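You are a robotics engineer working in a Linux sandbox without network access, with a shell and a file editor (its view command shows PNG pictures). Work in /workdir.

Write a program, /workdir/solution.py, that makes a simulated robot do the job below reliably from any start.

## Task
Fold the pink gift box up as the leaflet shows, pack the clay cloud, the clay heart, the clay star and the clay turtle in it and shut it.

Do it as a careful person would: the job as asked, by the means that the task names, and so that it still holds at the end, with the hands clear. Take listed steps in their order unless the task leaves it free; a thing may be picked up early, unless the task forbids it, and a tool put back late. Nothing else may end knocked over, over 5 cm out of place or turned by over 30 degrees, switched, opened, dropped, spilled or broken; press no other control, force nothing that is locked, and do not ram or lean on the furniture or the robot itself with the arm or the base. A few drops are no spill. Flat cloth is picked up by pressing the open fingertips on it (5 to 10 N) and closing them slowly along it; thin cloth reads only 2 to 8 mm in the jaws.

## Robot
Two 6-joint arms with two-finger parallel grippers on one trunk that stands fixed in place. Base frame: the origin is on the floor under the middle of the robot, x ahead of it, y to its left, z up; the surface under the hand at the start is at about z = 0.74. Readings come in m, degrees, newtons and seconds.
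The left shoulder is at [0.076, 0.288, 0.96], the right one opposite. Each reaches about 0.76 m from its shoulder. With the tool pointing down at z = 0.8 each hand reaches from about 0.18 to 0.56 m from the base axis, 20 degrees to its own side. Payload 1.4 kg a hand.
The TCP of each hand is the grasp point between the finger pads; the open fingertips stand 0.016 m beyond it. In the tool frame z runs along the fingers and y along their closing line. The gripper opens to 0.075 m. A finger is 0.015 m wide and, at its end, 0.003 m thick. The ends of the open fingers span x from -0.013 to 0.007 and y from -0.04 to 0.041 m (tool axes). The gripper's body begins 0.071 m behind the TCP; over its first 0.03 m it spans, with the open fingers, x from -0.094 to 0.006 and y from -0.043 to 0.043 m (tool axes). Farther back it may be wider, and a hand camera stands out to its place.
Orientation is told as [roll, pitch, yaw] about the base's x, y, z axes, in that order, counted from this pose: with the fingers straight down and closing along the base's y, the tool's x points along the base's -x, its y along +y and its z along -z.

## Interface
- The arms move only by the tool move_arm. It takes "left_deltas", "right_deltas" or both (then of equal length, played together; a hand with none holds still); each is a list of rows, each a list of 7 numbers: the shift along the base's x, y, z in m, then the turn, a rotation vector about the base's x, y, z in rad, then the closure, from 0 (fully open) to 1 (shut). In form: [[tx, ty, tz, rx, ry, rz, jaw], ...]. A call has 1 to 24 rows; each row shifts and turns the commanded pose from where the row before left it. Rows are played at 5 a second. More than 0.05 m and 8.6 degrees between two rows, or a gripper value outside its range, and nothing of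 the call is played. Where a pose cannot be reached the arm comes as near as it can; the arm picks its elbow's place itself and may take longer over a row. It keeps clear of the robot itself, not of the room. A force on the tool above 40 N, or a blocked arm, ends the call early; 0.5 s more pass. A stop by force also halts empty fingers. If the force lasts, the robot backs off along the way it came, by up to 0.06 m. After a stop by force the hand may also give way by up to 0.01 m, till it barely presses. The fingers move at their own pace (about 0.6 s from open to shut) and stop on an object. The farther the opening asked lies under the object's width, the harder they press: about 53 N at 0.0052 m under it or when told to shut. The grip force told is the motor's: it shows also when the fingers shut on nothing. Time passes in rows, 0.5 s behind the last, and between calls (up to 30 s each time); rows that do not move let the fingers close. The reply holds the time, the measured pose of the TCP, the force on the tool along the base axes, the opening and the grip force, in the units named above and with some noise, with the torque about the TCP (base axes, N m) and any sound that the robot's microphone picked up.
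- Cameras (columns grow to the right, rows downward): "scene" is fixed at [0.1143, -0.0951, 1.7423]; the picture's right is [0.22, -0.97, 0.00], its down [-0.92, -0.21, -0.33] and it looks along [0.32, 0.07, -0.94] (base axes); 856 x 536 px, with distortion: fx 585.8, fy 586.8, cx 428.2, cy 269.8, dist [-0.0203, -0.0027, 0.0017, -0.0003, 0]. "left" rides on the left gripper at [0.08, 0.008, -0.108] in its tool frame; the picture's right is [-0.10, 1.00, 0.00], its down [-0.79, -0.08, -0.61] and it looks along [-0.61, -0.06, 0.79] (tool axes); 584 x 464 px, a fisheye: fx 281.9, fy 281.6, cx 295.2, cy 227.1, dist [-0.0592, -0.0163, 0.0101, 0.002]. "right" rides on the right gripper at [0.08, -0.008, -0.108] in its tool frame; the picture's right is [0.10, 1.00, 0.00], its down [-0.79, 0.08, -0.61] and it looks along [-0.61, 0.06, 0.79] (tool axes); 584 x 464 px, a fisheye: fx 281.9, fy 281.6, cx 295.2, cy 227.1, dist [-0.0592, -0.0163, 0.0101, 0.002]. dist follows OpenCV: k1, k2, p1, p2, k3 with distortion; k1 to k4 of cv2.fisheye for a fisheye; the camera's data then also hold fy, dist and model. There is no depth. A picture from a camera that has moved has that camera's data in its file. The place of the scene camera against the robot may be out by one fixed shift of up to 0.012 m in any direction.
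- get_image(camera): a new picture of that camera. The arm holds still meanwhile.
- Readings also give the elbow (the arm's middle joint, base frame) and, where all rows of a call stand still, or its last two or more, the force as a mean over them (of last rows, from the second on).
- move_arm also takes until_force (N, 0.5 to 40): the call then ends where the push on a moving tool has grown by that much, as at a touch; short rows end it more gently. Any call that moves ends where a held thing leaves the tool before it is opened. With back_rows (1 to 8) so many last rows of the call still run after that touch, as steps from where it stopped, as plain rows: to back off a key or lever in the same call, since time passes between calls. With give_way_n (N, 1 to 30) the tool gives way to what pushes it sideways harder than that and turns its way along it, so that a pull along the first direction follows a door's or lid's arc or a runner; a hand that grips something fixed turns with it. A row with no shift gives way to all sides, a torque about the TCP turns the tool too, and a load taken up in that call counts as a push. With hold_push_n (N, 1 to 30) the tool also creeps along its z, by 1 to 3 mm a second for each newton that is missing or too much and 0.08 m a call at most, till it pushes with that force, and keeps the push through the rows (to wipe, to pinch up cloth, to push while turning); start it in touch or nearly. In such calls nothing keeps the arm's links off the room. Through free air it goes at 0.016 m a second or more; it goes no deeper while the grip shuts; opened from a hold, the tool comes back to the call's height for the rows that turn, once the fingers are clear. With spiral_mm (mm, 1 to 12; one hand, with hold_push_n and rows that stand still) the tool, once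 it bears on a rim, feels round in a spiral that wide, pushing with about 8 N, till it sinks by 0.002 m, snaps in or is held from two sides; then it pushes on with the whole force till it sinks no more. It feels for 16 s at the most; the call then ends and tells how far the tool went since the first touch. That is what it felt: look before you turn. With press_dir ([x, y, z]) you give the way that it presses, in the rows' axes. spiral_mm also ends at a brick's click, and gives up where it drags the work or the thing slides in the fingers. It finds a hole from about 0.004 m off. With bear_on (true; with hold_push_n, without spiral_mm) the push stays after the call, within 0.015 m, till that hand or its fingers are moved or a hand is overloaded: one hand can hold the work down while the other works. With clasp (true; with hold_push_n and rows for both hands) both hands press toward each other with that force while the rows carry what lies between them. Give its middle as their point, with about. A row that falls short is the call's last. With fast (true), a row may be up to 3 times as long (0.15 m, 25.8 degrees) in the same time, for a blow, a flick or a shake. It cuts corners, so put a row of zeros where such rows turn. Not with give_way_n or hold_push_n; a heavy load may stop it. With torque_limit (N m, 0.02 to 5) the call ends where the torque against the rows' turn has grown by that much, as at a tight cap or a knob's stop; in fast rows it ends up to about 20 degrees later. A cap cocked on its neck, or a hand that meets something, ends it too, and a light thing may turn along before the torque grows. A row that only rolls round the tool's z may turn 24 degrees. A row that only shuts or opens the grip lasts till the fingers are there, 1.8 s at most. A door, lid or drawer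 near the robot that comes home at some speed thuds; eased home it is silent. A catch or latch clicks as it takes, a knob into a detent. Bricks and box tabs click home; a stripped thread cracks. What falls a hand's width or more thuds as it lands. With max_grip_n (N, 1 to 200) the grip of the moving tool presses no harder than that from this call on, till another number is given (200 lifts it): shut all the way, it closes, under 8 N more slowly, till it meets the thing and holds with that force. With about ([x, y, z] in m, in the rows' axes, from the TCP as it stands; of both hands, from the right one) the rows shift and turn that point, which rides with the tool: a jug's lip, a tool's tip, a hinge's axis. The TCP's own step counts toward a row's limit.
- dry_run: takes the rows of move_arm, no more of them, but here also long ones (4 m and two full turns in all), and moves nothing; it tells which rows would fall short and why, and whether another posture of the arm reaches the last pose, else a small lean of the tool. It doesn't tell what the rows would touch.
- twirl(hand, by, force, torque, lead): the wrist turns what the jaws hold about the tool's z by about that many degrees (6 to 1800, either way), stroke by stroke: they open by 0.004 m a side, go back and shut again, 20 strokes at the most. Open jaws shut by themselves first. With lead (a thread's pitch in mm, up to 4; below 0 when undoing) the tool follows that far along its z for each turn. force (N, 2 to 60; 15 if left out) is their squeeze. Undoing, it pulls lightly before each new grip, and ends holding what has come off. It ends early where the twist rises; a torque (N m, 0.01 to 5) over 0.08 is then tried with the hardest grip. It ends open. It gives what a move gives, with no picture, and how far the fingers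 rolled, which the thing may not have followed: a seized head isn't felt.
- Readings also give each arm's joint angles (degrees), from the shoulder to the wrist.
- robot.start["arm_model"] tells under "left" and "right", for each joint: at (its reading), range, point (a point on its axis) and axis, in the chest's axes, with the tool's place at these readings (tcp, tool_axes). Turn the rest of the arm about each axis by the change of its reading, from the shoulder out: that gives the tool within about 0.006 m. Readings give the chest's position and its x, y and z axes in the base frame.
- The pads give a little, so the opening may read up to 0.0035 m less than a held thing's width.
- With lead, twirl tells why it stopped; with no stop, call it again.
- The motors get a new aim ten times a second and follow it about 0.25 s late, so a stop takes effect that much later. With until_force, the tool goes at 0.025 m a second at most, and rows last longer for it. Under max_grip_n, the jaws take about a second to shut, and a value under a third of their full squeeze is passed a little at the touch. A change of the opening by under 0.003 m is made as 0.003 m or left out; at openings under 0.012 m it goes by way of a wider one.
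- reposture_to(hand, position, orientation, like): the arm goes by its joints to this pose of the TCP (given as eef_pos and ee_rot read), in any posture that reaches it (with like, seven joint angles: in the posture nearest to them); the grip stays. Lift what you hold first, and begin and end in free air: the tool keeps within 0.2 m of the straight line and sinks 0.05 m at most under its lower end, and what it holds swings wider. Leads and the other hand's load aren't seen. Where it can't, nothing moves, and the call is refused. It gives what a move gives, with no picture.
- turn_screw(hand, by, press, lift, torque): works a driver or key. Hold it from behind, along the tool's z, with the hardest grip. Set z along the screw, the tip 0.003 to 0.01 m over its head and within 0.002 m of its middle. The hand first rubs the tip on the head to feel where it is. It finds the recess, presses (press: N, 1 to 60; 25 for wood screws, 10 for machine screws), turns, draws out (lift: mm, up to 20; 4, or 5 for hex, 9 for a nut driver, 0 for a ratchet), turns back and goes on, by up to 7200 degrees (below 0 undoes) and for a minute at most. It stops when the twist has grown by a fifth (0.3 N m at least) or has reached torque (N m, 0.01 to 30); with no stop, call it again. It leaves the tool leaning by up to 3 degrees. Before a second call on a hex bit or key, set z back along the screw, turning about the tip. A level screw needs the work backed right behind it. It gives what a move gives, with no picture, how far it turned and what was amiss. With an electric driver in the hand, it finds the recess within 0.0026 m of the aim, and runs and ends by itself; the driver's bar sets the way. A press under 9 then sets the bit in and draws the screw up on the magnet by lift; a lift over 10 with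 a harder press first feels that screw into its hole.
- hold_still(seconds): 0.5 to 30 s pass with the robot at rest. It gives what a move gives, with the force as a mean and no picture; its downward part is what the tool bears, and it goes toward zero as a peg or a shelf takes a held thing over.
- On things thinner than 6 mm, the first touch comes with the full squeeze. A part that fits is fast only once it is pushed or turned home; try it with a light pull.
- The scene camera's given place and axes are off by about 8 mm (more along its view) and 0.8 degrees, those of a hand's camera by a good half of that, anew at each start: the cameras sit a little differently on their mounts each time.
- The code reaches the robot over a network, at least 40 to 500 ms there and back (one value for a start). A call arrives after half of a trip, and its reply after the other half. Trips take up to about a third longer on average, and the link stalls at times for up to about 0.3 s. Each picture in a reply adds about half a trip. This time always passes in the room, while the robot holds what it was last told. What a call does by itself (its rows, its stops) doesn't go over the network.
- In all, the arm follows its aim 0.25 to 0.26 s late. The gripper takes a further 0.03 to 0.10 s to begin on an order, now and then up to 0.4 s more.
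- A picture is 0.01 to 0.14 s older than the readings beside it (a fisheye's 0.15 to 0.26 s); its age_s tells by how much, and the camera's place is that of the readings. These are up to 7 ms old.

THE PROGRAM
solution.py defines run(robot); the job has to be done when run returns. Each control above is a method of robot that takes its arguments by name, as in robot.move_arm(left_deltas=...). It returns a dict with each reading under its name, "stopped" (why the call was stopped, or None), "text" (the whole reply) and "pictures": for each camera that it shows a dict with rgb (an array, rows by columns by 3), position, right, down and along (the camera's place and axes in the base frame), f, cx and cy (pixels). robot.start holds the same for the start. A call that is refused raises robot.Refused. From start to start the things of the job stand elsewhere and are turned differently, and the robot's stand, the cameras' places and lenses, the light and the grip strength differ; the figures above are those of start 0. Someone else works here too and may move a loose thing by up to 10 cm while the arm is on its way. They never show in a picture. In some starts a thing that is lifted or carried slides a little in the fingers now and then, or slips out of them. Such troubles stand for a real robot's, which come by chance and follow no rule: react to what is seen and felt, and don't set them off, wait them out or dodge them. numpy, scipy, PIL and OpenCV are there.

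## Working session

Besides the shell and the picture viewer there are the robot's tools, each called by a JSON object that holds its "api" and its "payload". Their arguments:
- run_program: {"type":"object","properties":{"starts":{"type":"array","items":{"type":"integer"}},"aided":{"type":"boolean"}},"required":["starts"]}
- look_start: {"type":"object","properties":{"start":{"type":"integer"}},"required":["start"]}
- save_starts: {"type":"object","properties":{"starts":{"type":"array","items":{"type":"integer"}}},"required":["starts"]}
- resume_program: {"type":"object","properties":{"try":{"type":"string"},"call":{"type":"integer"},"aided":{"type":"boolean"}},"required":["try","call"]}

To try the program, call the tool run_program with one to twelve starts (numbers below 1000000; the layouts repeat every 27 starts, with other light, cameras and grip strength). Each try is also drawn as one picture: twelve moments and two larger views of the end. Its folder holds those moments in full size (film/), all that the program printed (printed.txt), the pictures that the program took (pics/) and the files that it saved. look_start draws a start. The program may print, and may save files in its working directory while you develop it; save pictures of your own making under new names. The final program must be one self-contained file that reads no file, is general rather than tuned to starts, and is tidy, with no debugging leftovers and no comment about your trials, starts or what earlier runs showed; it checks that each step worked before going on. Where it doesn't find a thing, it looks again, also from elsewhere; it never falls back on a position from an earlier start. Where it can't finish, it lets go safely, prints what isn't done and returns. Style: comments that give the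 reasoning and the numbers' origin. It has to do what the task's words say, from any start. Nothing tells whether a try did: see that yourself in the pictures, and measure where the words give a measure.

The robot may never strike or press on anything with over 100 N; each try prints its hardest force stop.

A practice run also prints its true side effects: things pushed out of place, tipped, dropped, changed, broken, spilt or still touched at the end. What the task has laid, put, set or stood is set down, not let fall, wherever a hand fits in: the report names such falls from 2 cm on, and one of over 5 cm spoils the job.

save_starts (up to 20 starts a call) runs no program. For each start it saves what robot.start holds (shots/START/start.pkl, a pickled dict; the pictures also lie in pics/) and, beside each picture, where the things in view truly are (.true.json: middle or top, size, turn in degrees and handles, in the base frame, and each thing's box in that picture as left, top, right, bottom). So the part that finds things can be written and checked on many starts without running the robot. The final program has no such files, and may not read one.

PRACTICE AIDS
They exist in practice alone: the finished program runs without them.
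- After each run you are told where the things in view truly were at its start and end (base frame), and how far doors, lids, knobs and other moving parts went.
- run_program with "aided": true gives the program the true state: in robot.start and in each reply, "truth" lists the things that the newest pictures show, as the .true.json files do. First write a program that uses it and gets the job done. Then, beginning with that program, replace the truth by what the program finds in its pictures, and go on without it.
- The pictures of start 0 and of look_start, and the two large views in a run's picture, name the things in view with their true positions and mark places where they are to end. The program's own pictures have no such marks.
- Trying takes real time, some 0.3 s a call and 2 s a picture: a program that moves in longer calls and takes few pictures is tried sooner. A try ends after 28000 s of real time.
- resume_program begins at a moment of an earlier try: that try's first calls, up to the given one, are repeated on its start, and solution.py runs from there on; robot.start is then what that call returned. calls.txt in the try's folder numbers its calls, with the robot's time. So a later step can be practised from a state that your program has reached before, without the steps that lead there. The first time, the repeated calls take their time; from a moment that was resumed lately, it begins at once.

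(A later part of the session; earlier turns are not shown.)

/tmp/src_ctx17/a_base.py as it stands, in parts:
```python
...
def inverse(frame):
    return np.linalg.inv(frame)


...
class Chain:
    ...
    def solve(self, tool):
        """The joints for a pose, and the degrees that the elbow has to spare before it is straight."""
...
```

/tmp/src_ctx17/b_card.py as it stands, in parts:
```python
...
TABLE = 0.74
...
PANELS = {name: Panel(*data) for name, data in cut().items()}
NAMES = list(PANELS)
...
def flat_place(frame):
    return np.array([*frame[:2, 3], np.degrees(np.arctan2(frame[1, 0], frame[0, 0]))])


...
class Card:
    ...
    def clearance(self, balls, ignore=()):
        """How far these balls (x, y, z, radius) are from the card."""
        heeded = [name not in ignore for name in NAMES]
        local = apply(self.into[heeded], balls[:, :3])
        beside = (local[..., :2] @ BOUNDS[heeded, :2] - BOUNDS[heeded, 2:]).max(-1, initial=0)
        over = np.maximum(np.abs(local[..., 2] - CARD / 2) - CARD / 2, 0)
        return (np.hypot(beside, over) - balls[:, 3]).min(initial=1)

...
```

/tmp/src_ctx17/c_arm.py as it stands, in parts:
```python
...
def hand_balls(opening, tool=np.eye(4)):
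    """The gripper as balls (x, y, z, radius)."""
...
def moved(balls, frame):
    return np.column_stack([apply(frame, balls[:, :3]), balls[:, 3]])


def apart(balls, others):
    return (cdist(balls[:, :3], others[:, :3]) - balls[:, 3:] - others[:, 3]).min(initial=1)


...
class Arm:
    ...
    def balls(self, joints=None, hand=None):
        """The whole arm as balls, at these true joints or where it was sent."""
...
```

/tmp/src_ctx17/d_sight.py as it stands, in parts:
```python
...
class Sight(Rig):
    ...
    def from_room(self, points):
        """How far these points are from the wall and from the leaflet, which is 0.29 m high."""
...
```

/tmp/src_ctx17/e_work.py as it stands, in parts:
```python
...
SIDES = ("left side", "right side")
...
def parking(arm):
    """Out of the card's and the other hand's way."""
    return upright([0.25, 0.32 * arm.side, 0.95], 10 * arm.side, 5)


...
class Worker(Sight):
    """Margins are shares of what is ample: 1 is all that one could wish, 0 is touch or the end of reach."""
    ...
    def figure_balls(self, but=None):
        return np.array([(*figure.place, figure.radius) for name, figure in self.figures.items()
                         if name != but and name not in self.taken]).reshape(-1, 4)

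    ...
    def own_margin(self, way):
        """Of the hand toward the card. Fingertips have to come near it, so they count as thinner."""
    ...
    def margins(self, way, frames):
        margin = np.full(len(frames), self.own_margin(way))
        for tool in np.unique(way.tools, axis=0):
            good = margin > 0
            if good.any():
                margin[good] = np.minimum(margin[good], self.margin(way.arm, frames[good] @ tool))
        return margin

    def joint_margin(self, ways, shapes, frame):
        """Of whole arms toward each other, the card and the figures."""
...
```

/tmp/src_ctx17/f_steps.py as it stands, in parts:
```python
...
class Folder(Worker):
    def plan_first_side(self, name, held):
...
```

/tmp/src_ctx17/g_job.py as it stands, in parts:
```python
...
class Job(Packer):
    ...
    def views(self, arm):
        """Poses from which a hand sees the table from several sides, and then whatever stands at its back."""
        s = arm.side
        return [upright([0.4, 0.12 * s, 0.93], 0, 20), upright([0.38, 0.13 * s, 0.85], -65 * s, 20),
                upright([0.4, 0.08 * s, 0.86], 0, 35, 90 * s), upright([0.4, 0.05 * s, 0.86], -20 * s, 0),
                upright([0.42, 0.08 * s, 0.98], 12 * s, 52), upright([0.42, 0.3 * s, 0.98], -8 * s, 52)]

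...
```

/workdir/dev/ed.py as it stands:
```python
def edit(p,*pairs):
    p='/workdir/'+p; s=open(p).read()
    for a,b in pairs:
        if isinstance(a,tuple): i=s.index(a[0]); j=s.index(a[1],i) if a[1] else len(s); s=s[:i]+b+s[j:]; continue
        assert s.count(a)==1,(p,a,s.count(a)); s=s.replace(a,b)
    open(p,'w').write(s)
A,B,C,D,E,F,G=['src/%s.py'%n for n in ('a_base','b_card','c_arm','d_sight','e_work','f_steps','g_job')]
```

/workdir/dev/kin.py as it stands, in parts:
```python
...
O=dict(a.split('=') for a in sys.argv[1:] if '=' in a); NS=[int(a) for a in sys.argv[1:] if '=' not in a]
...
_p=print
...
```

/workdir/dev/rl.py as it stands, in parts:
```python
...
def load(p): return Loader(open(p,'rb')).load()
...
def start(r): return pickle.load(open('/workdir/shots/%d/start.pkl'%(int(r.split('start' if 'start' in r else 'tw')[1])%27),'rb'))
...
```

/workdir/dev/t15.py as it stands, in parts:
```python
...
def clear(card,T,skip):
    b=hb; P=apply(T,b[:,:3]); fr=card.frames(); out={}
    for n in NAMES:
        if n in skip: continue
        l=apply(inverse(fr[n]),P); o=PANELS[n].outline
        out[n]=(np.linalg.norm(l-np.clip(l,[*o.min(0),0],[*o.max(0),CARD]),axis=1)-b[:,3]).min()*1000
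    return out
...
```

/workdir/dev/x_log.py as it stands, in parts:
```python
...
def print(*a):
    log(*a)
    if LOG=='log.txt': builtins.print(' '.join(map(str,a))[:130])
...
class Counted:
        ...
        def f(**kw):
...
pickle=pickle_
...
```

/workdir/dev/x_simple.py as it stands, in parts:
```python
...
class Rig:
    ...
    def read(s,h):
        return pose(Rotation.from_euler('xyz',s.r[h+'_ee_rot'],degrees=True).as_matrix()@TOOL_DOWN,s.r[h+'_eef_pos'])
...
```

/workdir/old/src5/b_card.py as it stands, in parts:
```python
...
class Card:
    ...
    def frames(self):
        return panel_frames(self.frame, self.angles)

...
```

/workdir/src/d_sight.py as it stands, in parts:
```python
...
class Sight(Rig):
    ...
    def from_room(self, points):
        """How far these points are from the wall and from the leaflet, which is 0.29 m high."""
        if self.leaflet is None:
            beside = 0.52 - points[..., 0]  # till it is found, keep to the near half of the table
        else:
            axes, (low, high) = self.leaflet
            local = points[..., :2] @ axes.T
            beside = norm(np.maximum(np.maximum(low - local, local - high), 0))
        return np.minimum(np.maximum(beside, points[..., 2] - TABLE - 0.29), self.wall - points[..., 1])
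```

```bash
cd /workdir; cat dev/kin.py; cat > /tmp/v1.py <<'E'
import pickle,sys,numpy as np
exec(''.join(open(f).read() for f in sorted(__import__('glob').glob('/workdir/src/[a-g]_*.py'))))
class R: pass
r=R(); r.start=pickle.load(open('/workdir/shots/5/start.pkl','rb'))
j=Job(r)
for arm in j.arms:
    for t in j.views(arm)+[parking(arm)]:
        q,sp=arm.solve(t); b=arm.balls(q); m=j.from_room(b[:,:3])-b[:,3]; i=m.argmin(); print(arm.name,round(sp),m.min().round(3),i,len(b),b[i].round(3))
E
python /tmp/v1.py
```

```text
"""planner-only run: every move succeeds. kin.py LAYOUT... [stop=word] [v=1]"""
import os; os.environ['OMP_NUM_THREADS']='1'
exec(open('/workdir/dev/rl.py').read()); import json,traceback
exec(open('/workdir/dev/x_truth.py').read().split('\n')[5])
O=dict(a.split('=') for a in sys.argv[1:] if '=' in a); NS=[int(a) for a in sys.argv[1:] if '=' not in a]
def play(s,rows,options):
    s.rows+=len(next(iter(rows.values())))+4
    for a in rows:
        a.joints=a.goal.copy(); a.reading=a.chain.forward(a.joints)[0]
        a.opening=a.wanted_opening or (.035 if 0<len(s.taken)<4 else .0087 if 'front' in [f.name for f in traceback.extract_stack()] else .0023)
    s.heard+='click'
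Rig.play=play
def wait(s,t): s.rows+=t*5
Rig.wait=wait
def look(s,arm,strict=True,**k): s.rows+=8; return list(s.figures)
Sight.look=look; Worker.robot_allows=lambda *a: True
def survey(s):
    T={t['name']:t for f in glob.glob(f'/workdir/shots/{N%27}/pics/*.true.json') for t in json.load(open(f))['things']}; b=T['pink gift box']
    rng=np.random.default_rng(N); j=(N>=27)*1.
    s.state[PLACE]=np.array([*b['centre'][:2],np.radians((b['yaw']+270)%360-180)])+j*rng.normal(size=3)*[.01,.01,.03]; s.card=s.card_of(s.state)
    for a in s.arms: a.offsets=j*rng.normal(size=6)*np.radians([1.5,.8,.8,3,2,3])
    for k in FIGURES:
        t=T['clay '+k]; g=np.stack(np.meshgrid(np.linspace(-1,1,21),np.linspace(-1,1,21),0),-1).reshape(-1,3); g=g[norm(g)<=1]*[.026 if k=='cloud' else .019,.017,0]
        s.figures[k]=Figure(np.array([*t['centre'][:2],.75]),g@about(UP,t['yaw']).T,.002)
    a,b=np.array(LEAF[N%27]).reshape(2,2); d=unit(b-a); A=np.array([[d[1],-d[0]],d]); s.leaflet=A,np.array([A@a-.025,A@b+[.15,.015]])
    s.bounds(np.array([[*a,0],[*b,0]]))
Job.survey=survey
_choose=Worker.choose
def choose(s,*a,**k):
    p=_choose(s,*a,**k); s.last=p; return p
Worker.choose=choose
_drag=Packer.drag
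def drag(s,n):
    a,t,p=s.plan_drag(n); pl=s.figures[n].place; OUT.append('<%s r%.2f l%.0f ro%.0f b%.0f>'%(n[0],norm((pl-a.chain.foot)[:2]),np.degrees(np.arccos(-t[2,2])),np.degrees(np.arcsin(t[2,1])),-1e3*(apply(t,TIP+[.006,0,0])-pl)@unit(p))); _drag(s,n)
Packer.drag=drag
_next=Job.next_step
def next_step(s):
    st=_next(s)
    if s.name: OUT.append(s.name+(':%.2f'%s.last.score if s.last else '')+('@%.2f,%.2f,%.0f'%tuple(flat_place(s.card.frame)) if O.get('v') and s.last else ''))
    s.last=None; s.name=st and ''.join(w[:2] for w in st[0].split() if w not in('the',))
    return None if st and O.get('stop','#') in st[0] else st
Job.next_step=next_step
def print_(*a): OUT.append('[%s]'%' '.join(map(str,a)).split(': ')[-1])
_wd=Job.withdraw
def withdraw(s):
    if O.get('why'):
        tb=sys.exc_info()[2]; fr=[f for f,_ in traceback.walk_tb(tb)]; _p(sys.exc_info()[1],[(f.f_code.co_name,f.f_lineno) for f in fr[1:]]); globals()['FR']={f.f_code.co_name:f.f_locals for f in fr}; exec(open(O['why']).read(),globals()); sys.exit()
    _wd(s)
Job.withdraw=withdraw
Job.look_round=lambda s: s.park(*s.arms)
_p=print
for N in NS:
    OUT=[]; t=time.time(); print=print_
    S=Job(types.SimpleNamespace(start=start('x_start%d'%N),Refused=KeyError)); S.rows=0; S.name=None
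    if 'job' in O: r,n=O['job'].split(':'); R=S.robot; S=job(r,int(n)); S.robot=R; S.rows=0; S.name=None; S.fickle=0; OUT.append('')
    try: left=S.work()
    except Exception: left=traceback.format_exc()[-600:]
    print=_p; print(N,'LEFT '+left if left else 'ok','%.0fs robot %.0fs'%(time.time()-t,S.rows/5),' '.join(OUT[1:]),flush=True)
left 35 0.064 44 76 [0.44  0.092 1.053 0.016]
left 52 0.053 74 76 [0.433 0.119 1.056 0.034]
left 48 -0.025 74 76 [0.511 0.165 1.023 0.034]
left 17 -0.014 74 76 [ 0.5   -0.006  1.042  0.034]
left 47 0.086 3 76 [0.432 0.043 0.987 0.002]
left 44 0.08 32 76 [0.372 0.357 1.032 0.013]
left 19 0.057 42 76 [0.306 0.381 1.032 0.013]
right 35 0.064 44 76 [ 0.44  -0.148  1.053  0.016]
right 52 0.053 74 76 [ 0.433 -0.119  1.056  0.034]
right 48 -0.025 74 76 [ 0.511 -0.164  1.023  0.034]
right 17 -0.014 74 76 [0.5   0.006 1.042 0.034]
right 47 0.086 2 76 [ 0.432 -0.043  0.987  0.002]
right 44 0.089 3 76 [ 0.43  -0.338  0.987  0.002]
right 19 0.138 74 76 [ 0.348 -0.333  1.142  0.034]
```

```bash
cd /workdir; cat > /tmp/e1.py <<'E'
exec(open('/workdir/dev/ed.py').read())
edit(D,("""            beside = 0.52 - points[..., 0]  # till it is found, keep to the near half of the table
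""","""            # Till it is found, keep to the near half of the table; it leans back from there.
            beside = 0.52 + 0.2 * (points[..., 2] - TABLE) - points[..., 0]
"""))
E
python /tmp/e1.py; python /tmp/v1.py; cat dev/tj.sh; timeout 500 dev/tj.sh "19" stop=aside; cat /tmp/tw19/log.txt | tail -8
```

```text
left 35 0.123 42 76 [0.442 0.17  1.026 0.013]
left 52 0.106 42 76 [0.443 0.113 0.946 0.013]
left 48 0.032 74 76 [0.511 0.165 1.023 0.034]
left 17 0.047 74 76 [ 0.5   -0.006  1.042  0.034]
left 47 0.134 64 76 [0.086 0.274 1.091 0.042]
left 44 0.08 32 76 [0.372 0.357 1.032 0.013]
left 19 0.057 42 76 [0.306 0.381 1.032 0.013]
right 35 0.123 42 76 [ 0.442 -0.07   1.026  0.013]
right 52 0.106 43 76 [ 0.443 -0.113  0.946  0.013]
right 48 0.032 74 76 [ 0.511 -0.164  1.023  0.034]
right 17 0.047 74 76 [0.5   0.006 1.042 0.034]
right 47 0.135 2 76 [ 0.432 -0.043  0.987  0.002]
right 44 0.138 3 76 [ 0.43  -0.338  0.987  0.002]
right 19 0.218 74 76 [ 0.348 -0.333  1.142  0.034]
#!/bin/sh
# tj.sh "starts" opts : twin runs, two at a time
cd /workdir; S="$1"; shift; for n in $S; do echo $n; done | xargs -P 2 -I{} sh -c "timeout 540 python dev/tj.py {} $* > /tmp/o{}.txt 2>&1; cat /tmp/o{}.txt | tail -5"
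STEP 0 t=0 finding the things
  state [ 0.349  0.018 -3.03 ] 
  figs heart [337 318][-1 -2] star [ 477 -171][-2  2] turtle [ 368 -169][-1  2] cloud [422 205][-2 -2]
  survey [-1.  0. -0.] leaflet [0.56 0.14 0.52 0.57] left_end 0.41 [[-0.3, 0.5, 0.1, -0.5, 0.2, -0.5], [0.4, 0.1, 0.1, 0.2, -0.4, 0.3]]
STEP 41 t=59 putting the cloud aside
DEV STOP before putting the cloud aside
wall 25 peak 11 {'front': -0.0, 'rim': 0.0, 'inner': 0.0, 'back': -0.0, 'lid': -0.0, 'flap': 0.0, 'left side': 0.0, 'left front ear': 0.0, 'left back ear': 0.0, 'left wing': -0.0, 'right side': 0.0, 'right front ear': -0.0, 'right back ear': 0.0, 'right wing': -0.0} {'cloud': [0.064, 0.193, 0.009], 'heart': [-0.028, 0.301, 0.009], 'star': [0.139, -0.184, 0.009], 'turtle': [0.029, -0.188, 0.009]}
```

```bash
sleep 560; cat /tmp/kin_all.txt
```

```text
(no output)
```

```bash
for i in $(seq 56); do [ -s /tmp/kin_all.txt ] && break; sleep 10; done; cat /tmp/kin_all.txt; ps aux | grep kin.py | head -3
```

```text
0 LEFT bending the flap 72s robot 898s puclas <h r0.49 l48 ro-0 b22> puheas <t r0.61 l40 ro-0 b22> putuas putuas pustas pustas rafisi:0.92 ralesi:0.87 fo4ea:0.67 fo3ea:0.65 fo2ea:0.19 fo1ea:0.32 rafr:0.48 rofrov:0.43 raba:0.74 belewi:0.40 beriwi:0.48 [no way to reach it] befl [no way to reach it] befl [no way to reach it] befl [no way to reach it] befl [no way to reach it] befl [no way to reach it] befl [no way to reach it] befl
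1 LEFT bending the flap 67s robot 844s puheas putuas putuas pustas pustas [no way to reach it] rafisi:0.91 ralesi:1.00 rarisi:0.89 fo4ea:0.58 fo3ea:0.65 fo2ea:0.23 fo1ea:0.34 rafr:0.42 rofrov:0.52 raba:0.73 belewi:0.64 beriwi:0.46 [no way to reach it] befl [no way to reach it] befl [no way to reach it] befl [no way to reach it] befl [no way to reach it] befl [no way to reach it] befl [no way to reach it] befl
2 LEFT bending the flap 97s robot 839s puheas puclas <s r0.69 l56 ro-39 b22> pustas pustas putuas putuas rafisi:0.92 rarisi:0.91 fo4ea:0.57 fo3ea:0.39 fo2ea:0.51 fo1ea:0.45 rafr:0.49 rofrov:0.80 raba:0.77 belewi:0.64 beriwi:0.50 [no way to reach it] befl [no way to reach it] befl [no way to reach it] befl [no way to reach it] befl [no way to reach it] befl [no way to reach it] befl [no way to reach it] befl
3 LEFT putting the heart aside 2s robot 196s <t r0.29 l44 ro17 b22> putuas pustas pustas <h r0.53 l52 ro-0 b8> puheas puheas [no free place for the heart] puheas [no free place for the heart] puheas [no free place for the heart] puheas [no free place for the heart] puheas [no free place for the heart] puheas
4 LEFT raising the first side 13s robot 122s putuas pustas pustas [no way to reach it] rafisi [no way to reach it] rafisi [no way to reach it] rafisi [no way to reach it] rafisi [no way to reach it] rafisi [no way to reach it] rafisi [no way to reach it] rafisi
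5 LEFT bending the flap 95s robot 792s puheas putuas putuas pustas pustas rafisi:1.00 rarisi:0.87 fo4ea:0.56 fo3ea:0.56 fo2ea:0.39 fo1ea:0.50 rafr:0.53 rofrov:0.68 raba:0.77 belewi:0.64 beriwi:0.48 [no way to reach it] befl [no way to reach it] befl [no way to reach it] befl [no way to reach it] befl [no way to reach it] befl [no way to reach it] befl [no way to reach it] befl
6 LEFT bending the flap 72s robot 832s puheas puclas pustas pustas putuas putuas rafisi:0.94 ralesi:0.86 fo4ea:0.67 fo3ea:0.66 fo2ea:-0.03 fo1ea:0.03 rafr:0.65 rofrov:0.78 raba:0.71 belewi:0.63 beriwi:0.42 [no way to reach it] befl [no way to reach it] befl [no way to reach it] befl [no way to reach it] befl [no way to reach it] befl [no way to reach it] befl [no way to reach it] befl
7 LEFT bending the flap 92s robot 845s puheas puclas pustas pustas putuas putuas rafisi:0.94 rarisi:0.87 fo4ea:0.58 fo3ea:0.40 fo2ea:0.49 fo1ea:0.46 rafr:0.50 rofrov:0.80 raba:0.78 belewi:0.64 beriwi:0.48 [no way to reach it] befl [no way to reach it] befl [no way to reach it] befl [no way to reach it] befl [no way to reach it] befl [no way to reach it] befl [no way to reach it] befl
8 LEFT bending the flap 79s robot 868s puclas <t r0.72 l64 ro-44 b22> <t r0.63 l52 ro-0 b22> <t r0.60 l36 ro-0 b22> putuas putuas <s r0.55 l28 ro-0 b22> pustas pustas rafisi:1.00 rarisi:0.83 fo4ea:0.57 fo3ea:0.39 fo2ea:0.49 fo1ea:0.46 rafr:0.50 rofrov:0.80 raba:0.79 belewi:0.63 beriwi:0.46 [no way to reach it] befl [no way to reach it] befl [no way to reach it] befl [no way to reach it] befl [no way to reach it] befl [no way to reach it] befl [no way to reach it] befl
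9 LEFT bending the flap 88s robot 893s puclas <h r0.51 l52 ro-0 b8> puheas <s r0.63 l44 ro-0 b22> <s r0.55 l28 ro-0 b22> pustas pustas putuas putuas rafisi:0.93 ralesi:0.87 fo4ea:0.67 fo3ea:0.65 fo2ea:0.32 fo1ea:0.38 rafr:0.42 rofrov:0.79 raba:0.77 belewi:0.64 beriwi:0.48 [no way to reach it] befl [no way to reach it] befl [no way to reach it] befl [no way to reach it] befl [no way to reach it] befl [no way to reach it] befl [no way to reach it] befl
10 LEFT bending the flap 87s robot 809s puclas pustas pustas <t r0.59 l36 ro-0 b22> putuas putuas rafisi:0.94 ralesi:0.85 fo4ea:0.67 fo3ea:0.66 fo2ea:0.38 fo1ea:0.43 rafr:0.42 rofrov:0.31 raba:0.85 belewi:0.66 beriwi:0.66 [no way to reach it] befl [no way to reach it] befl [no way to reach it] befl [no way to reach it] befl [no way to reach it] befl [no way to reach it] befl [no way to reach it] befl
11 LEFT bending the flap 62s robot 889s puclas <s r0.57 l32 ro-0 b22> pustas pustas <t r0.64 l48 ro-0 b22> putuas putuas rafisi:0.92 ralesi:0.39 fo4ea:0.67 fo3ea:0.59 fo2ea:0.09 fo1ea:0.21 rafr:0.30 rofrov:0.42 raba:0.73 belewi:0.62 beriwi:0.45 [no way to reach it] befl [no way to reach it] befl [no way to reach it] befl [no way to reach it] befl [no way to reach it] befl [no way to reach it] befl [no way to reach it] befl
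12 LEFT bending the flap 64s robot 863s puclas puheas pustas pustas putuas putuas rafisi:1.00 ralesi:0.09 fo4ea:0.67 fo3ea:0.65 fo2ea:0.10 fo1ea:0.22 rafr:0.40 rofrov:0.33 raba:0.74 belewi:0.38 beriwi:0.47 [no way to reach it] befl [no way to reach it] befl [no way to reach it] befl [no way to reach it] befl [no way to reach it] befl [no way to reach it] befl [no way to reach it] befl
13 LEFT bending the flap 74s robot 844s puheas pustas pustas putuas putuas rafisi:0.92 ralesi:0.82 fo4ea:0.63 fo3ea:0.60 fo2ea:0.24 fo1ea:0.39 rafr:0.29 rofrov:0.54 raba:0.74 belewi:0.65 beriwi:0.49 [no way to reach it] befl [no way to reach it] befl [no way to reach it] befl [no way to reach it] befl [no way to reach it] befl [no way to reach it] befl [no way to reach it] befl
14 LEFT bending the flap 110s robot 930s puheas <c r0.50 l44 ro-0 b22> puclas <t r0.72 l64 ro-44 b22> <t r0.63 l44 ro-0 b22> putuas putuas <s r0.57 l32 ro-0 b22> pustas pustas rafisi:1.00 rarisi:0.86 [there is no room for the left hand] fo4ea:0.57 [there is no room for the left hand] fo4ea:0.43 [there is no room for the left hand] fo4ea:0.33 fo4ea:0.26 fo3ea:0.53 fo2ea:0.36 fo1ea:0.20 rafr:0.64 rofrov:0.49 raba:0.72 belewi:0.63 beriwi:0.46 [no way to reach it] befl [no way to reach it] befl [no way to reach it] befl [no way to reach it] befl [no way to reach it] befl [no way to reach it] befl [no way to reach it] befl
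15 LEFT bending the flap 93s robot 810s <h r0.49 l40 ro-0 b22> puheas <s r0.68 l56 ro39 b22> pustas pustas putuas putuas rafisi:1.00 ralesi:0.87 fo4ea:0.67 fo3ea:0.65 fo2ea:0.39 fo1ea:0.44 rafr:0.41 rofrov:0.80 raba:0.78 belewi:0.64 beriwi:0.49 [no way to reach it] befl [no way to reach it] befl [no way to reach it] befl [no way to reach it] befl [no way to reach it] befl [no way to reach it] befl [no way to reach it] befl
16 LEFT bending the flap 99s robot 833s puclas putuas putuas pustas pustas rafisi:0.90 ralesi:0.86 fo4ea:0.67 fo3ea:0.64 fo2ea:0.38 fo1ea:0.36 rafr:0.47 rofrov:0.80 raba:0.75 belewi:0.64 beriwi:0.46 [no way to reach it] befl [no way to reach it] befl [no way to reach it] befl [no way to reach it] befl [no way to reach it] befl [no way to reach it] befl [no way to reach it] befl
17 LEFT bending the flap 85s robot 908s <c r0.47 l44 ro-0 b22> puclas puheas pustas pustas putuas putuas rafisi:0.90 rarisi:0.97 fo4ea:0.57 fo3ea:0.54 fo2ea:0.41 fo1ea:0.18 rafr:0.37 rofrov:0.30 raba:0.74 belewi:0.35 beriwi:0.48 [no way to reach it] befl [no way to reach it] befl [no way to reach it] befl [no way to reach it] befl [no way to reach it] befl [no way to reach it] befl [no way to reach it] befl
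18 LEFT bending the flap 83s robot 801s puclas puheas <s r0.56 l32 ro-0 b22> pustas pustas putuas putuas rafisi:0.94 ralesi:0.87 fo4ea:0.67 fo3ea:0.65 fo2ea:0.20 fo1ea:0.43 rafr:0.44 rofrov:0.51 raba:0.74 belewi:0.67 beriwi:0.68 [no way to reach it] befl [no way to reach it] befl [no way to reach it] befl [no way to reach it] befl [no way to reach it] befl [no way to reach it] befl [no way to reach it] befl
19 LEFT bending the flap 92s robot 856s puclas putuas putuas pustas pustas rafisi:0.93 rarisi:0.89 fo4ea:0.58 fo3ea:0.39 fo2ea:0.52 fo1ea:0.45 rafr:0.44 rofrov:0.77 raba:0.72 belewi:0.64 beriwi:0.48 [no way to reach it] befl [no way to reach it] befl [no way to reach it] befl [no way to reach it] befl [no way to reach it] befl [no way to reach it] befl [no way to reach it] befl
20 LEFT bending the flap 101s robot 863s puclas puheas <t r0.71 l64 ro-44 b22> <t r0.60 l36 ro-0 b22> putuas putuas pustas pustas rafisi:1.00 rarisi:0.91 fo4ea:0.58 fo3ea:0.40 fo2ea:0.51 fo1ea:0.47 rafr:0.50 rofrov:0.80 raba:0.79 belewi:0.64 beriwi:0.47 [no way to reach it] befl [no way to reach it] befl [no way to reach it] befl [no way to reach it] befl [no way to reach it] befl [no way to reach it] befl [no way to reach it] befl
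21 LEFT bending the flap 92s robot 944s <h r0.42 l44 ro-0 b22> puheas puclas pustas pustas putuas putuas putuas putuas rafisi:0.94 ralesi:0.85 fo4ea:0.63 fo3ea:0.59 fo2ea:0.07 fo1ea:0.19 rafr:0.27 rofrov:0.44 raba:0.73 belewi:0.35 beriwi:0.46 [no way to reach it] befl [no way to reach it] befl [no way to reach it] befl [no way to reach it] befl [no way to reach it] befl [no way to reach it] befl [no way to reach it] befl
22 LEFT bending the flap 95s robot 866s <c r0.47 l44 ro-0 b22> puclas <s r0.59 l36 ro-0 b22> pustas pustas putuas putuas rafisi:0.86 ralesi:0.86 fo4ea:0.67 fo3ea:0.65 fo2ea:0.04 fo1ea:0.42 rafr:0.41 rofrov:0.36 raba:0.71 belewi:0.41 beriwi:0.51 [no way to reach it] befl [no way to reach it] befl [no way to reach it] befl [no way to reach it] befl [no way to reach it] befl [no way to reach it] befl [no way to reach it] befl
23 LEFT bending the flap 93s robot 937s <h r0.45 l52 ro-0 b22> puheas puclas <t r0.64 l48 ro-0 b22> putuas putuas pustas pustas pustas rafisi:0.92 rarisi:0.89 fo4ea:0.57 fo3ea:0.54 fo2ea:0.40 fo1ea:0.26 rafr:0.49 rofrov:0.80 raba:0.73 belewi:0.56 beriwi:0.33 [no way to reach it] befl [no way to reach it] befl [no way to reach it] befl [no way to reach it] befl [no way to reach it] befl [no way to reach it] befl [no way to reach it] befl
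24 LEFT bending the flap 98s robot 886s puclas puheas pustas pustas pustas <t r0.57 l32 ro-0 b22> putuas putuas putuas rafisi:0.86 ralesi:0.33 fo4ea:0.67 fo3ea:0.66 fo2ea:0.11 fo1ea:0.45 rafr:0.43 rofrov:0.47 raba:0.73 belewi:0.49 beriwi:0.67 [no way to reach it] befl [no way to reach it] befl [no way to reach it] befl [no way to reach it] befl [no way to reach it] befl [no way to reach it] befl [no way to reach it] befl
25 LEFT bending the flap 93s robot 910s <h r0.45 l44 ro-0 b22> puheas puclas <s r0.56 l32 ro-0 b22> pustas pustas putuas putuas rafisi:0.92 ralesi:0.57 fo4ea:0.67 fo3ea:0.66 fo2ea:0.06 fo1ea:0.32 rafr:0.45 rofrov:0.27 raba:0.69 belewi:0.37 beriwi:0.49 [no way to reach it] befl [no way to reach it] befl [no way to reach it] befl [no way to reach it] befl [no way to reach it] befl [no way to reach it] befl [no way to reach it] befl
26 LEFT bending the flap 55s robot 946s puheas puclas pustas pustas <t r0.65 l48 ro-0 b22> putuas putuas putuas putuas putuas rafisi:0.91 ralesi:0.74 fo4ea:0.64 fo3ea:0.54 fo2ea:-0.12 fo1ea:0.27 rafr:0.35 rofrov:0.55 raba:0.68 belewi:0.72 beriwi:0.33 [no way to reach it] befl [no way to reach it] befl [no way to reach it] befl [no way to reach it] befl [no way to reach it] befl [no way to reach it] befl [no way to reach it] befl
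agent     6200  0.0  0.0   4320  2600 ?        S    06:33   0:00 grep kin.py
```

```bash
cd /workdir; cat > /tmp/why1.py <<'E'
L=FR['choose']; ways=L['ways']; frames=L['frames']
own=np.array([S.own_margin(w) for w in ways]); _p('ways',len(ways),'own>0',(own>0).sum(),own.max(),'frames',len(frames),'options',len(L['options']),'checked',len(L['checked']))
# own margin by stage
for i in np.argsort(-own)[:400:40]:
    w=ways[i]; ms=[]
    for tool,shape,op in zip(w.tools,w.shapes,w.openings):
        hand=hand_balls(op); hand[:,3]-=np.interp(hand[:,2],[-0.045,-0.015],[0,0.009]); b=moved(hand,tool)
        d={n:shape.clearance(b,[m for m in NAMES if m!=n]) for n in NAMES if n not in w.touches}; k=min(d,key=d.get); ms.append('%s %.0f'%(k,d[k]*1e3))
    _p(w.arm.name,(inverse(PANELS['flap'].axes)@w.grip)[:3,2].round(2),ms, S.margins(w,frames).max().round(2))
for margin,cost,way,helper,best in sorted(L['options'],key=lambda o:o[1]-o[0])[:1200:150]:
    _p(round(margin,2),round(cost,2),way.arm.name,flat_place(frames[best]).round(2),round(S.joint_margin([way],way.shapes,frames[best]),2),round(S.joint_margin([helper],way.shapes,frames[best]),2),round(S.joint_margin([way,helper],way.shapes,frames[best]),2))
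E
cat > /tmp/k2.py <<'E'
import re
src=open('/workdir/dev/kin.py').read().replace("OUT.append('')\n","OUT.append(''); exec(O.get('do','pass'))\n")
open('/workdir/dev/kin.py','w').write(src)
E
python /tmp/k2.py; grep -n "do" dev/kin.py | head -3; python dev/kin.py 5 job=057_start5:570 why=/tmp/why1.py stop=pack v=1 "do=S.believe(S.card.bent({'left wing':95,'right wing':95}))"; python dev/kin.py 5 job=057_start5:570 stop=pack v=1
```

```text
19:    rng=np.random.default_rng(N); j=(N>=27)*1.
55:    if 'job' in O: r,n=O['job'].split(':'); R=S.robot; S=job(r,int(n)); S.robot=R; S.rows=0; S.name=None; S.fickle=0; OUT.append(''); exec(O.get('do','pass'))
5 ok 4s robot 70s befl:0.13@0.40,-0.00,74
5 ok 8s robot 116s belewi:0.71@0.54,0.06,134 beriwi:0.77@0.54,0.06,134 befl:0.15@0.40,-0.00,74
```

```bash
cd /workdir; python dev/kin.py 5 job=057_start5:570 why=/tmp/why1.py stop=pack v=1 "do=S.believe(S.card.bent({'left wing':95,'right wing':95})); _p(S.card.angles)" 2>&1 | tail -3;  python dev/kin.py 5 why=/tmp/why1.py stop=pack v=1
```

```text
{'front': np.float64(89.85198453752496), 'rim': np.float64(94.94148594339897), 'inner': np.float64(85.70020795260916), 'back': np.float64(33.9023108551601), 'lid': np.float64(-1.195260194048606), 'flap': np.float64(0.38935440693612644), 'left side': np.float64(91.91035911585121), 'left front ear': np.float64(89.6), 'left back ear': np.float64(89.3035391517358), 'left wing': np.float64(95.0), 'right side': np.float64(89.44854841014175), 'right front ear': np.float64(86.78354901945733), 'right back ear': np.float64(89.8793707230188), 'right wing': np.float64(95.0)}
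5 ok 4s robot 70s befl:0.13@0.40,-0.00,74
no way to reach it [('<lambda>', 309), ('lid_flap', 413), ('plan_crease', 236), ('choose', 30), ('choose', 219)]
ways 1344 own>0 224 0.6162428799841082 frames 2178 options 0 checked 0
right [-0.87  0.5   0.  ] ['lid 72', 'lid 37', 'lid 30', 'lid 30', 'lid 29', 'right wing 7', 'lid 29', 'right wing 51'] -0.0
right [-0.97  0.26  0.  ] ['lid 77', 'lid 38', 'lid 31', 'lid 31', 'lid 30', 'left wing 4', 'lid 30', 'right wing 63'] -0.0
left [-0.87  0.5   0.  ] ['lid 72', 'lid 37', 'lid 30', 'lid 30', 'lid 29', 'right wing 3', 'lid 29', 'left wing 65'] -0.0
right [-0.87 -0.5   0.  ] ['lid 72', 'lid 37', 'lid 30', 'lid 30', 'lid 29', 'left wing 3', 'lid 29', 'right wing 65'] -0.0
right [-0.97 -0.26  0.  ] ['lid 77', 'lid 38', 'lid 31', 'lid 31', 'lid 30', 'left wing 3', 'lid 30', 'left wing 39'] -0.01
left [-1.  0.  0.] ['lid 80', 'lid 39', 'lid 32', 'lid 32', 'lid 31', 'right wing 2', 'lid 31', 'left wing 49'] -0.01
left [-0.71 -0.71  0.  ] ['lid 64', 'lid 32', 'lid 29', 'lid 29', 'lid 28', 'left wing -1', 'lid 27', 'left wing 53'] -0.07
left [-1.  0.  0.] ['lid 80', 'lid 39', 'lid 32', 'lid 32', 'lid 31', 'floor -5', 'lid 31', 'right wing 49'] -0.42
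left [-0.71 -0.71  0.  ] ['left wing 57', 'left wing 30', 'lid 22', 'lid 22', 'left wing 13', 'left wing -6', 'left wing 9', 'left wing 14'] -0.49
right [-0.97 -0.26  0.  ] ['lid 76', 'lid 37', 'lid 30', 'lid 30', 'left wing 14', 'left wing -9', 'left wing 13', 'left wing 49'] -0.75
```

```bash
cd /workdir; grep -v "^   rebase" runs/057_start5/log.txt | tail -62 | cut -c1-190
```

```text
   peek 447 squeeze op 11.5 g 0.0 [ 4 -1  0] tilt 0 back=4 front=90 inner=109 lbe=90 ls=91 rbe=90 rfe=90 rs=89 rim=70
   peek 449 squeeze op 9.1 g 9.5 [ 4 -1  0] tilt 0 back=4 front=90 inner=110 lbe=90 ls=91 rbe=90 rfe=90 rs=89 rim=70
   !! 450 {'heard': 'click, click'}
   peek 451 squeeze op 9.4 g 15.0 [ 4 -1  0] tilt 0 back=4 front=90 inner=100 lbe=90 ls=91 rbe=90 rfe=90 rs=89 rim=81
   peek 453 squeeze op 9.1 g 13.4 [ 4 -1  0] tilt 0 back=4 front=90 inner=100 lbe=90 ls=91 rbe=90 rfe=90 rs=89 rim=81
   peek 455 squeeze op 12.2 g 0.0 [ 4 -1  0] tilt 0 back=4 front=90 inner=98 lbe=90 ls=91 rbe=90 rfe=90 rs=89 rim=81
   peek 457 squeeze op 12.2 g 0.0 [ 4 -1  0] tilt 0 back=4 front=90 inner=98 lbe=90 ls=91 rbe=90 rfe=90 rs=89 rim=81
   peek 459 squeeze op 8.8 g 31.9 [ 4 -1  0] tilt 0 back=4 front=90 inner=99 lbe=90 ls=91 rbe=90 rfe=90 rs=89 rim=81
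   peek 461 squeeze op 8.8 g 32.4 [ 4 -1  0] tilt 0 back=4 front=90 inner=99 lbe=90 ls=91 rbe=90 rfe=90 rs=89 rim=81
   peek 463 squeeze op 8.8 g 32.0 [ 4 -1  0] tilt 0 back=4 front=90 inner=99 lbe=90 ls=91 rbe=90 rfe=90 rs=89 rim=81
   peek 465 squeeze op 19.8 g 0.1 [ 4 -1  0] tilt 0 back=4 front=90 inner=98 lbe=90 ls=91 rbe=90 rfe=90 rs=89 rim=81
   peek 472 off [ 4 -1  0] tilt 0 back=4 front=90 inner=88 lbe=89 ls=91 rbe=90 rfe=90 rs=89 rim=92
   peek 480 off [ 4 -1  0] tilt 0 back=4 front=90 inner=86 lbe=89 ls=91 rbe=90 rfe=90 rs=90 rim=94
   peek 482 off [ 4 -1  0] tilt 0 back=4 front=90 inner=86 lbe=89 ls=91 rbe=90 rfe=90 rs=90 rim=93
  state [  0.458  -0.047 -55.757] front=90 rim=85 inner=95 ls=89 lfe=89 lbe=90 rs=89 rfe=89 rbe=91
STEP 483 t=853 raising the back
   plan flap right [  0.46  -0.05 -65.76] score 0.79 ('front', 0.15) 2.9s
   look 488 l ok 162/6 [ 2  0 -1] rim=93-8 inner=86+9
   peek 490 clamp [ 2  0 -1] tilt 0 back=4 front=90 inner=86 lbe=89 ls=91 rbe=90 rfe=90 rs=90 rim=93
   look 496 r ok 66/0 [ 5 -2  0] tilt 2 rim=95-10 inner=86+10
   peek 499 clamp [ 6 -5  0] tilt 14 front=90 inner=86 lbe=89 ls=91 rfe=90 rs=90 rim=95
   peek 504 dwell [ 6 -4  1] tilt 0 front=90 inner=86 lbe=89 ls=91 lid=11 rfe=90 rs=90 rim=95
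   look 510 r ok 65/0 [ 5 -3  0] rim=95-10 inner=86+9
  state [  0.457  -0.046 -66.107] front=87 rim=85 inner=95 back=36 ls=92 lfe=89 lbe=90 rs=89 rfe=89 rbe=91
STEP 510 t=904 bending the left wing
   plan left wing right [   0.44    0.05 -126.11] score 0.82 ('front', 0) 7.4s
   look 517 r ok 134/1 [2 1 0] rim=95-11 inner=86+9
   peek 519 clamp [2 1 0] tilt 0 front=90 inner=86 lbe=89 ls=91 rfe=90 rs=90 rim=95
   peek 524 dwell [3 0 0] tilt 0 front=90 inner=86 ls=91 lw=143 rfe=90 rs=90 rim=95
   look 530 r ok 152/12 [3 4 0] rim=95-10 inner=86+9
  state [   0.437    0.061 -126.997] front=87 rim=85 inner=95 back=34 ls=91 lfe=89 lbe=90 lw=85 rs=91 rfe=88 rbe=91
STEP 530 t=948 bending the right wing
   plan right wing left [  0.52   0.06 153.  ] score 0.65 ('front', 0.15) 6.6s
   look 538 r ok 110/3 [2 2 1] rim=94-10 inner=86+9
   peek 540 clamp [2 2 1] tilt 0 back=35 front=90 inner=86 lbe=89 ls=91 lw=84 rbe=89 rfe=90 rs=90 rim=94
   look 548 r ok 196/5 [ 5 -1  0] lfe=90-4 rim=94-10 inner=86+9
   peek 552 clamp [ 5 -1  0] tilt 0 front=90 inner=86 lbe=89 lfe=90 ls=92 rbe=89 rfe=90 rs=90 rim=94
   look 557 l BAD 130/40 x4 [1 1 0] tilt 2 lfe=90-4 inner=86+9 rim=95-11
   GUARD
   refit 135/28
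   peek 559 clamp [ 4 -2  1] tilt 2 front=90 inner=86 lbe=89 lfe=90 ls=92 rs=90 rim=95
   peek 564 dwell [ 1 -1  0] tilt 4 front=90 inner=86 lfe=90 ls=92 lw=84 rs=90 rw=143 rim=95
   look 570 l ok 182/18 [1 1 1] tilt 4 rw=84-4
  state [  0.52    0.057 153.814] front=90 rim=95 inner=86 back=34 ls=92 lfe=90 lbe=89 lw=82 rs=89 rfe=87 rbe=90 rw=81
STEP 570 t=1020 bending the flap
   plan flap left [ 0.48 -0.04 93.81] score 0.70 ('front', 0) 7.5s
   look 577 l ok 112/10 [ 4  2 -1] tilt 4 
   peek 579 clamp [ 4  2 -1] tilt 4 front=90 inner=86 lfe=90 ls=92 lw=84 rs=90 rw=84 rim=95
   peek 584 dwell [4 3 0] tilt 4 flap=152 front=90 inner=86 lfe=90 ls=92 lw=84 rs=90 rw=84 rim=94
   look 590 l BAD 90/67 x4 [ 4  3 -1] tilt 4 
Trouble in bending the flap: the card does not look as it should
   at 590 [('<lambda>', 2114), ('lid_flap', 1826), ('crease', 1673), ('look', 936)]
   look 599 s BAD 24/32 x28 [3 6 0] 
   GUARD
   refit 10/41
   look 602 l BAD 151/56 x4 [0 0 0] back=9+24
   GUARD
   refit 182/6
   look 606 r ok 175/4 [4 1 0] 
  state [ 0.481 -0.048 92.073] front=89 rim=93 inner=86 back=8 flap=91 ls=91 lfe=90 lbe=89 lw=84 rs=90 rfe=85 rbe=89 rw=84
STEP 607 t=1094 raising the back
DEV STOP before raising the back
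```

```bash
cd /workdir; cat > /tmp/why2.py <<'E'
if 'travel' in FR and 'choose' not in FR:
    L=FR['travel']; b=L['arm'].balls(L['end'],L['hand']); P,Rr=b[:,:3],b[:,3]
    for k,v in dict(table=P[:,2]-TABLE-Rr,room=S.from_room(P)-Rr,other=(cdist(P,L['other'][:,:3])-L['other'][:,3]).min(1)-Rr,card=np.array([S.card.clearance(x[None]) for x in b])).items(): _p(k,v.min().round(3),v.argmin(),b[v.argmin()].round(3))
else:
    _p(FR.keys())
E
python dev/kin.py 14 why=/tmp/why2.py stop=pack v=1 & cat > /tmp/why3.py <<'E'
S.robot_allows=lambda *a: True
_jm=Worker.joint_margin; seen=[]
def jm(s,ways,shapes,frame):
    m=_jm(s,ways,shapes,frame); seen.append((m,ways,shapes,frame)); return m
Worker.joint_margin=jm
for pair in (SIDES,SIDES[::-1]):
    seen.clear()
    try: S.plan_first_side(*pair)
    except Trouble as e: _p(pair,e,len(seen))
    for m,ways,shapes,frame in sorted(seen,key=lambda x:-x[0])[:3]:
        _p(round(m,2),[round(_jm(S,[w],shapes,frame),2) for w in ways],ways[0].arm.name,ways[0].stance.facing)
        for n,sh in enumerate(shapes):
            A=[w.arm.balls(w.arm.solve(frame@w.tools[n])[0],hand_balls(w.openings[n])) for w in ways]
            _p('   ',n,'room',[((S.from_room(b[:,:3])-b[:,3]).min().round(3),(S.from_room(b[:,:3])-b[:,3]).argmin()) for b in A],'apart',apart(*A).round(3),'fig',[apart(b,S.figure_balls()).round(3) for b in A])
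_p({k:f.place.round(2) for k,f in S.figures.items()},flat_place(S.card.frame),S.wall)
E
python dev/kin.py 4 why=/tmp/why3.py stop=pack v=1 | sed 's/np.float64//g;s/np.int64//g'; wait
```

```text
no way to reach it [('first_side', 119), ('best_of', 228)]
('left side', 'right side') no way to reach it 87
4 LEFT ls()['FR']={f.f_code.co_name:f.f_locals for f in fr}; exec(open(O['why']).read(),globals()); sys.exit()
                                                                                                                                                                                                     ~~~~^^^^^^^^^^^^^^^^^^^^^^^^^^^^^^^^^
  File "<string>", line 11, in <module>
  File "/workdir/src/e_work.py", line 145, in joint_margin
    for aims in itertools.product(ways[0].loads, ways[1].loads[:1]):
                                                 ~~~~^^^
IndexError: list index out of range
 4s robot 101s putuas pustas pustas [no way to reach it]
there is no room for the left hand [('<lambda>', 300), ('ears', 296), ('crease', 242), ('bring', 348), ('take', 324), ('hover', 291), ('travel', 272)]
table 0.057 0 [ 0.36 -0.18  0.8   0.  ]
room 0.239 64 [0.12 0.17 1.01 0.04]
other 0.003 75 [ 0.29 -0.26  1.01  0.03]
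card 0.018 1 [ 0.35 -0.22  0.8   0.  ]
```

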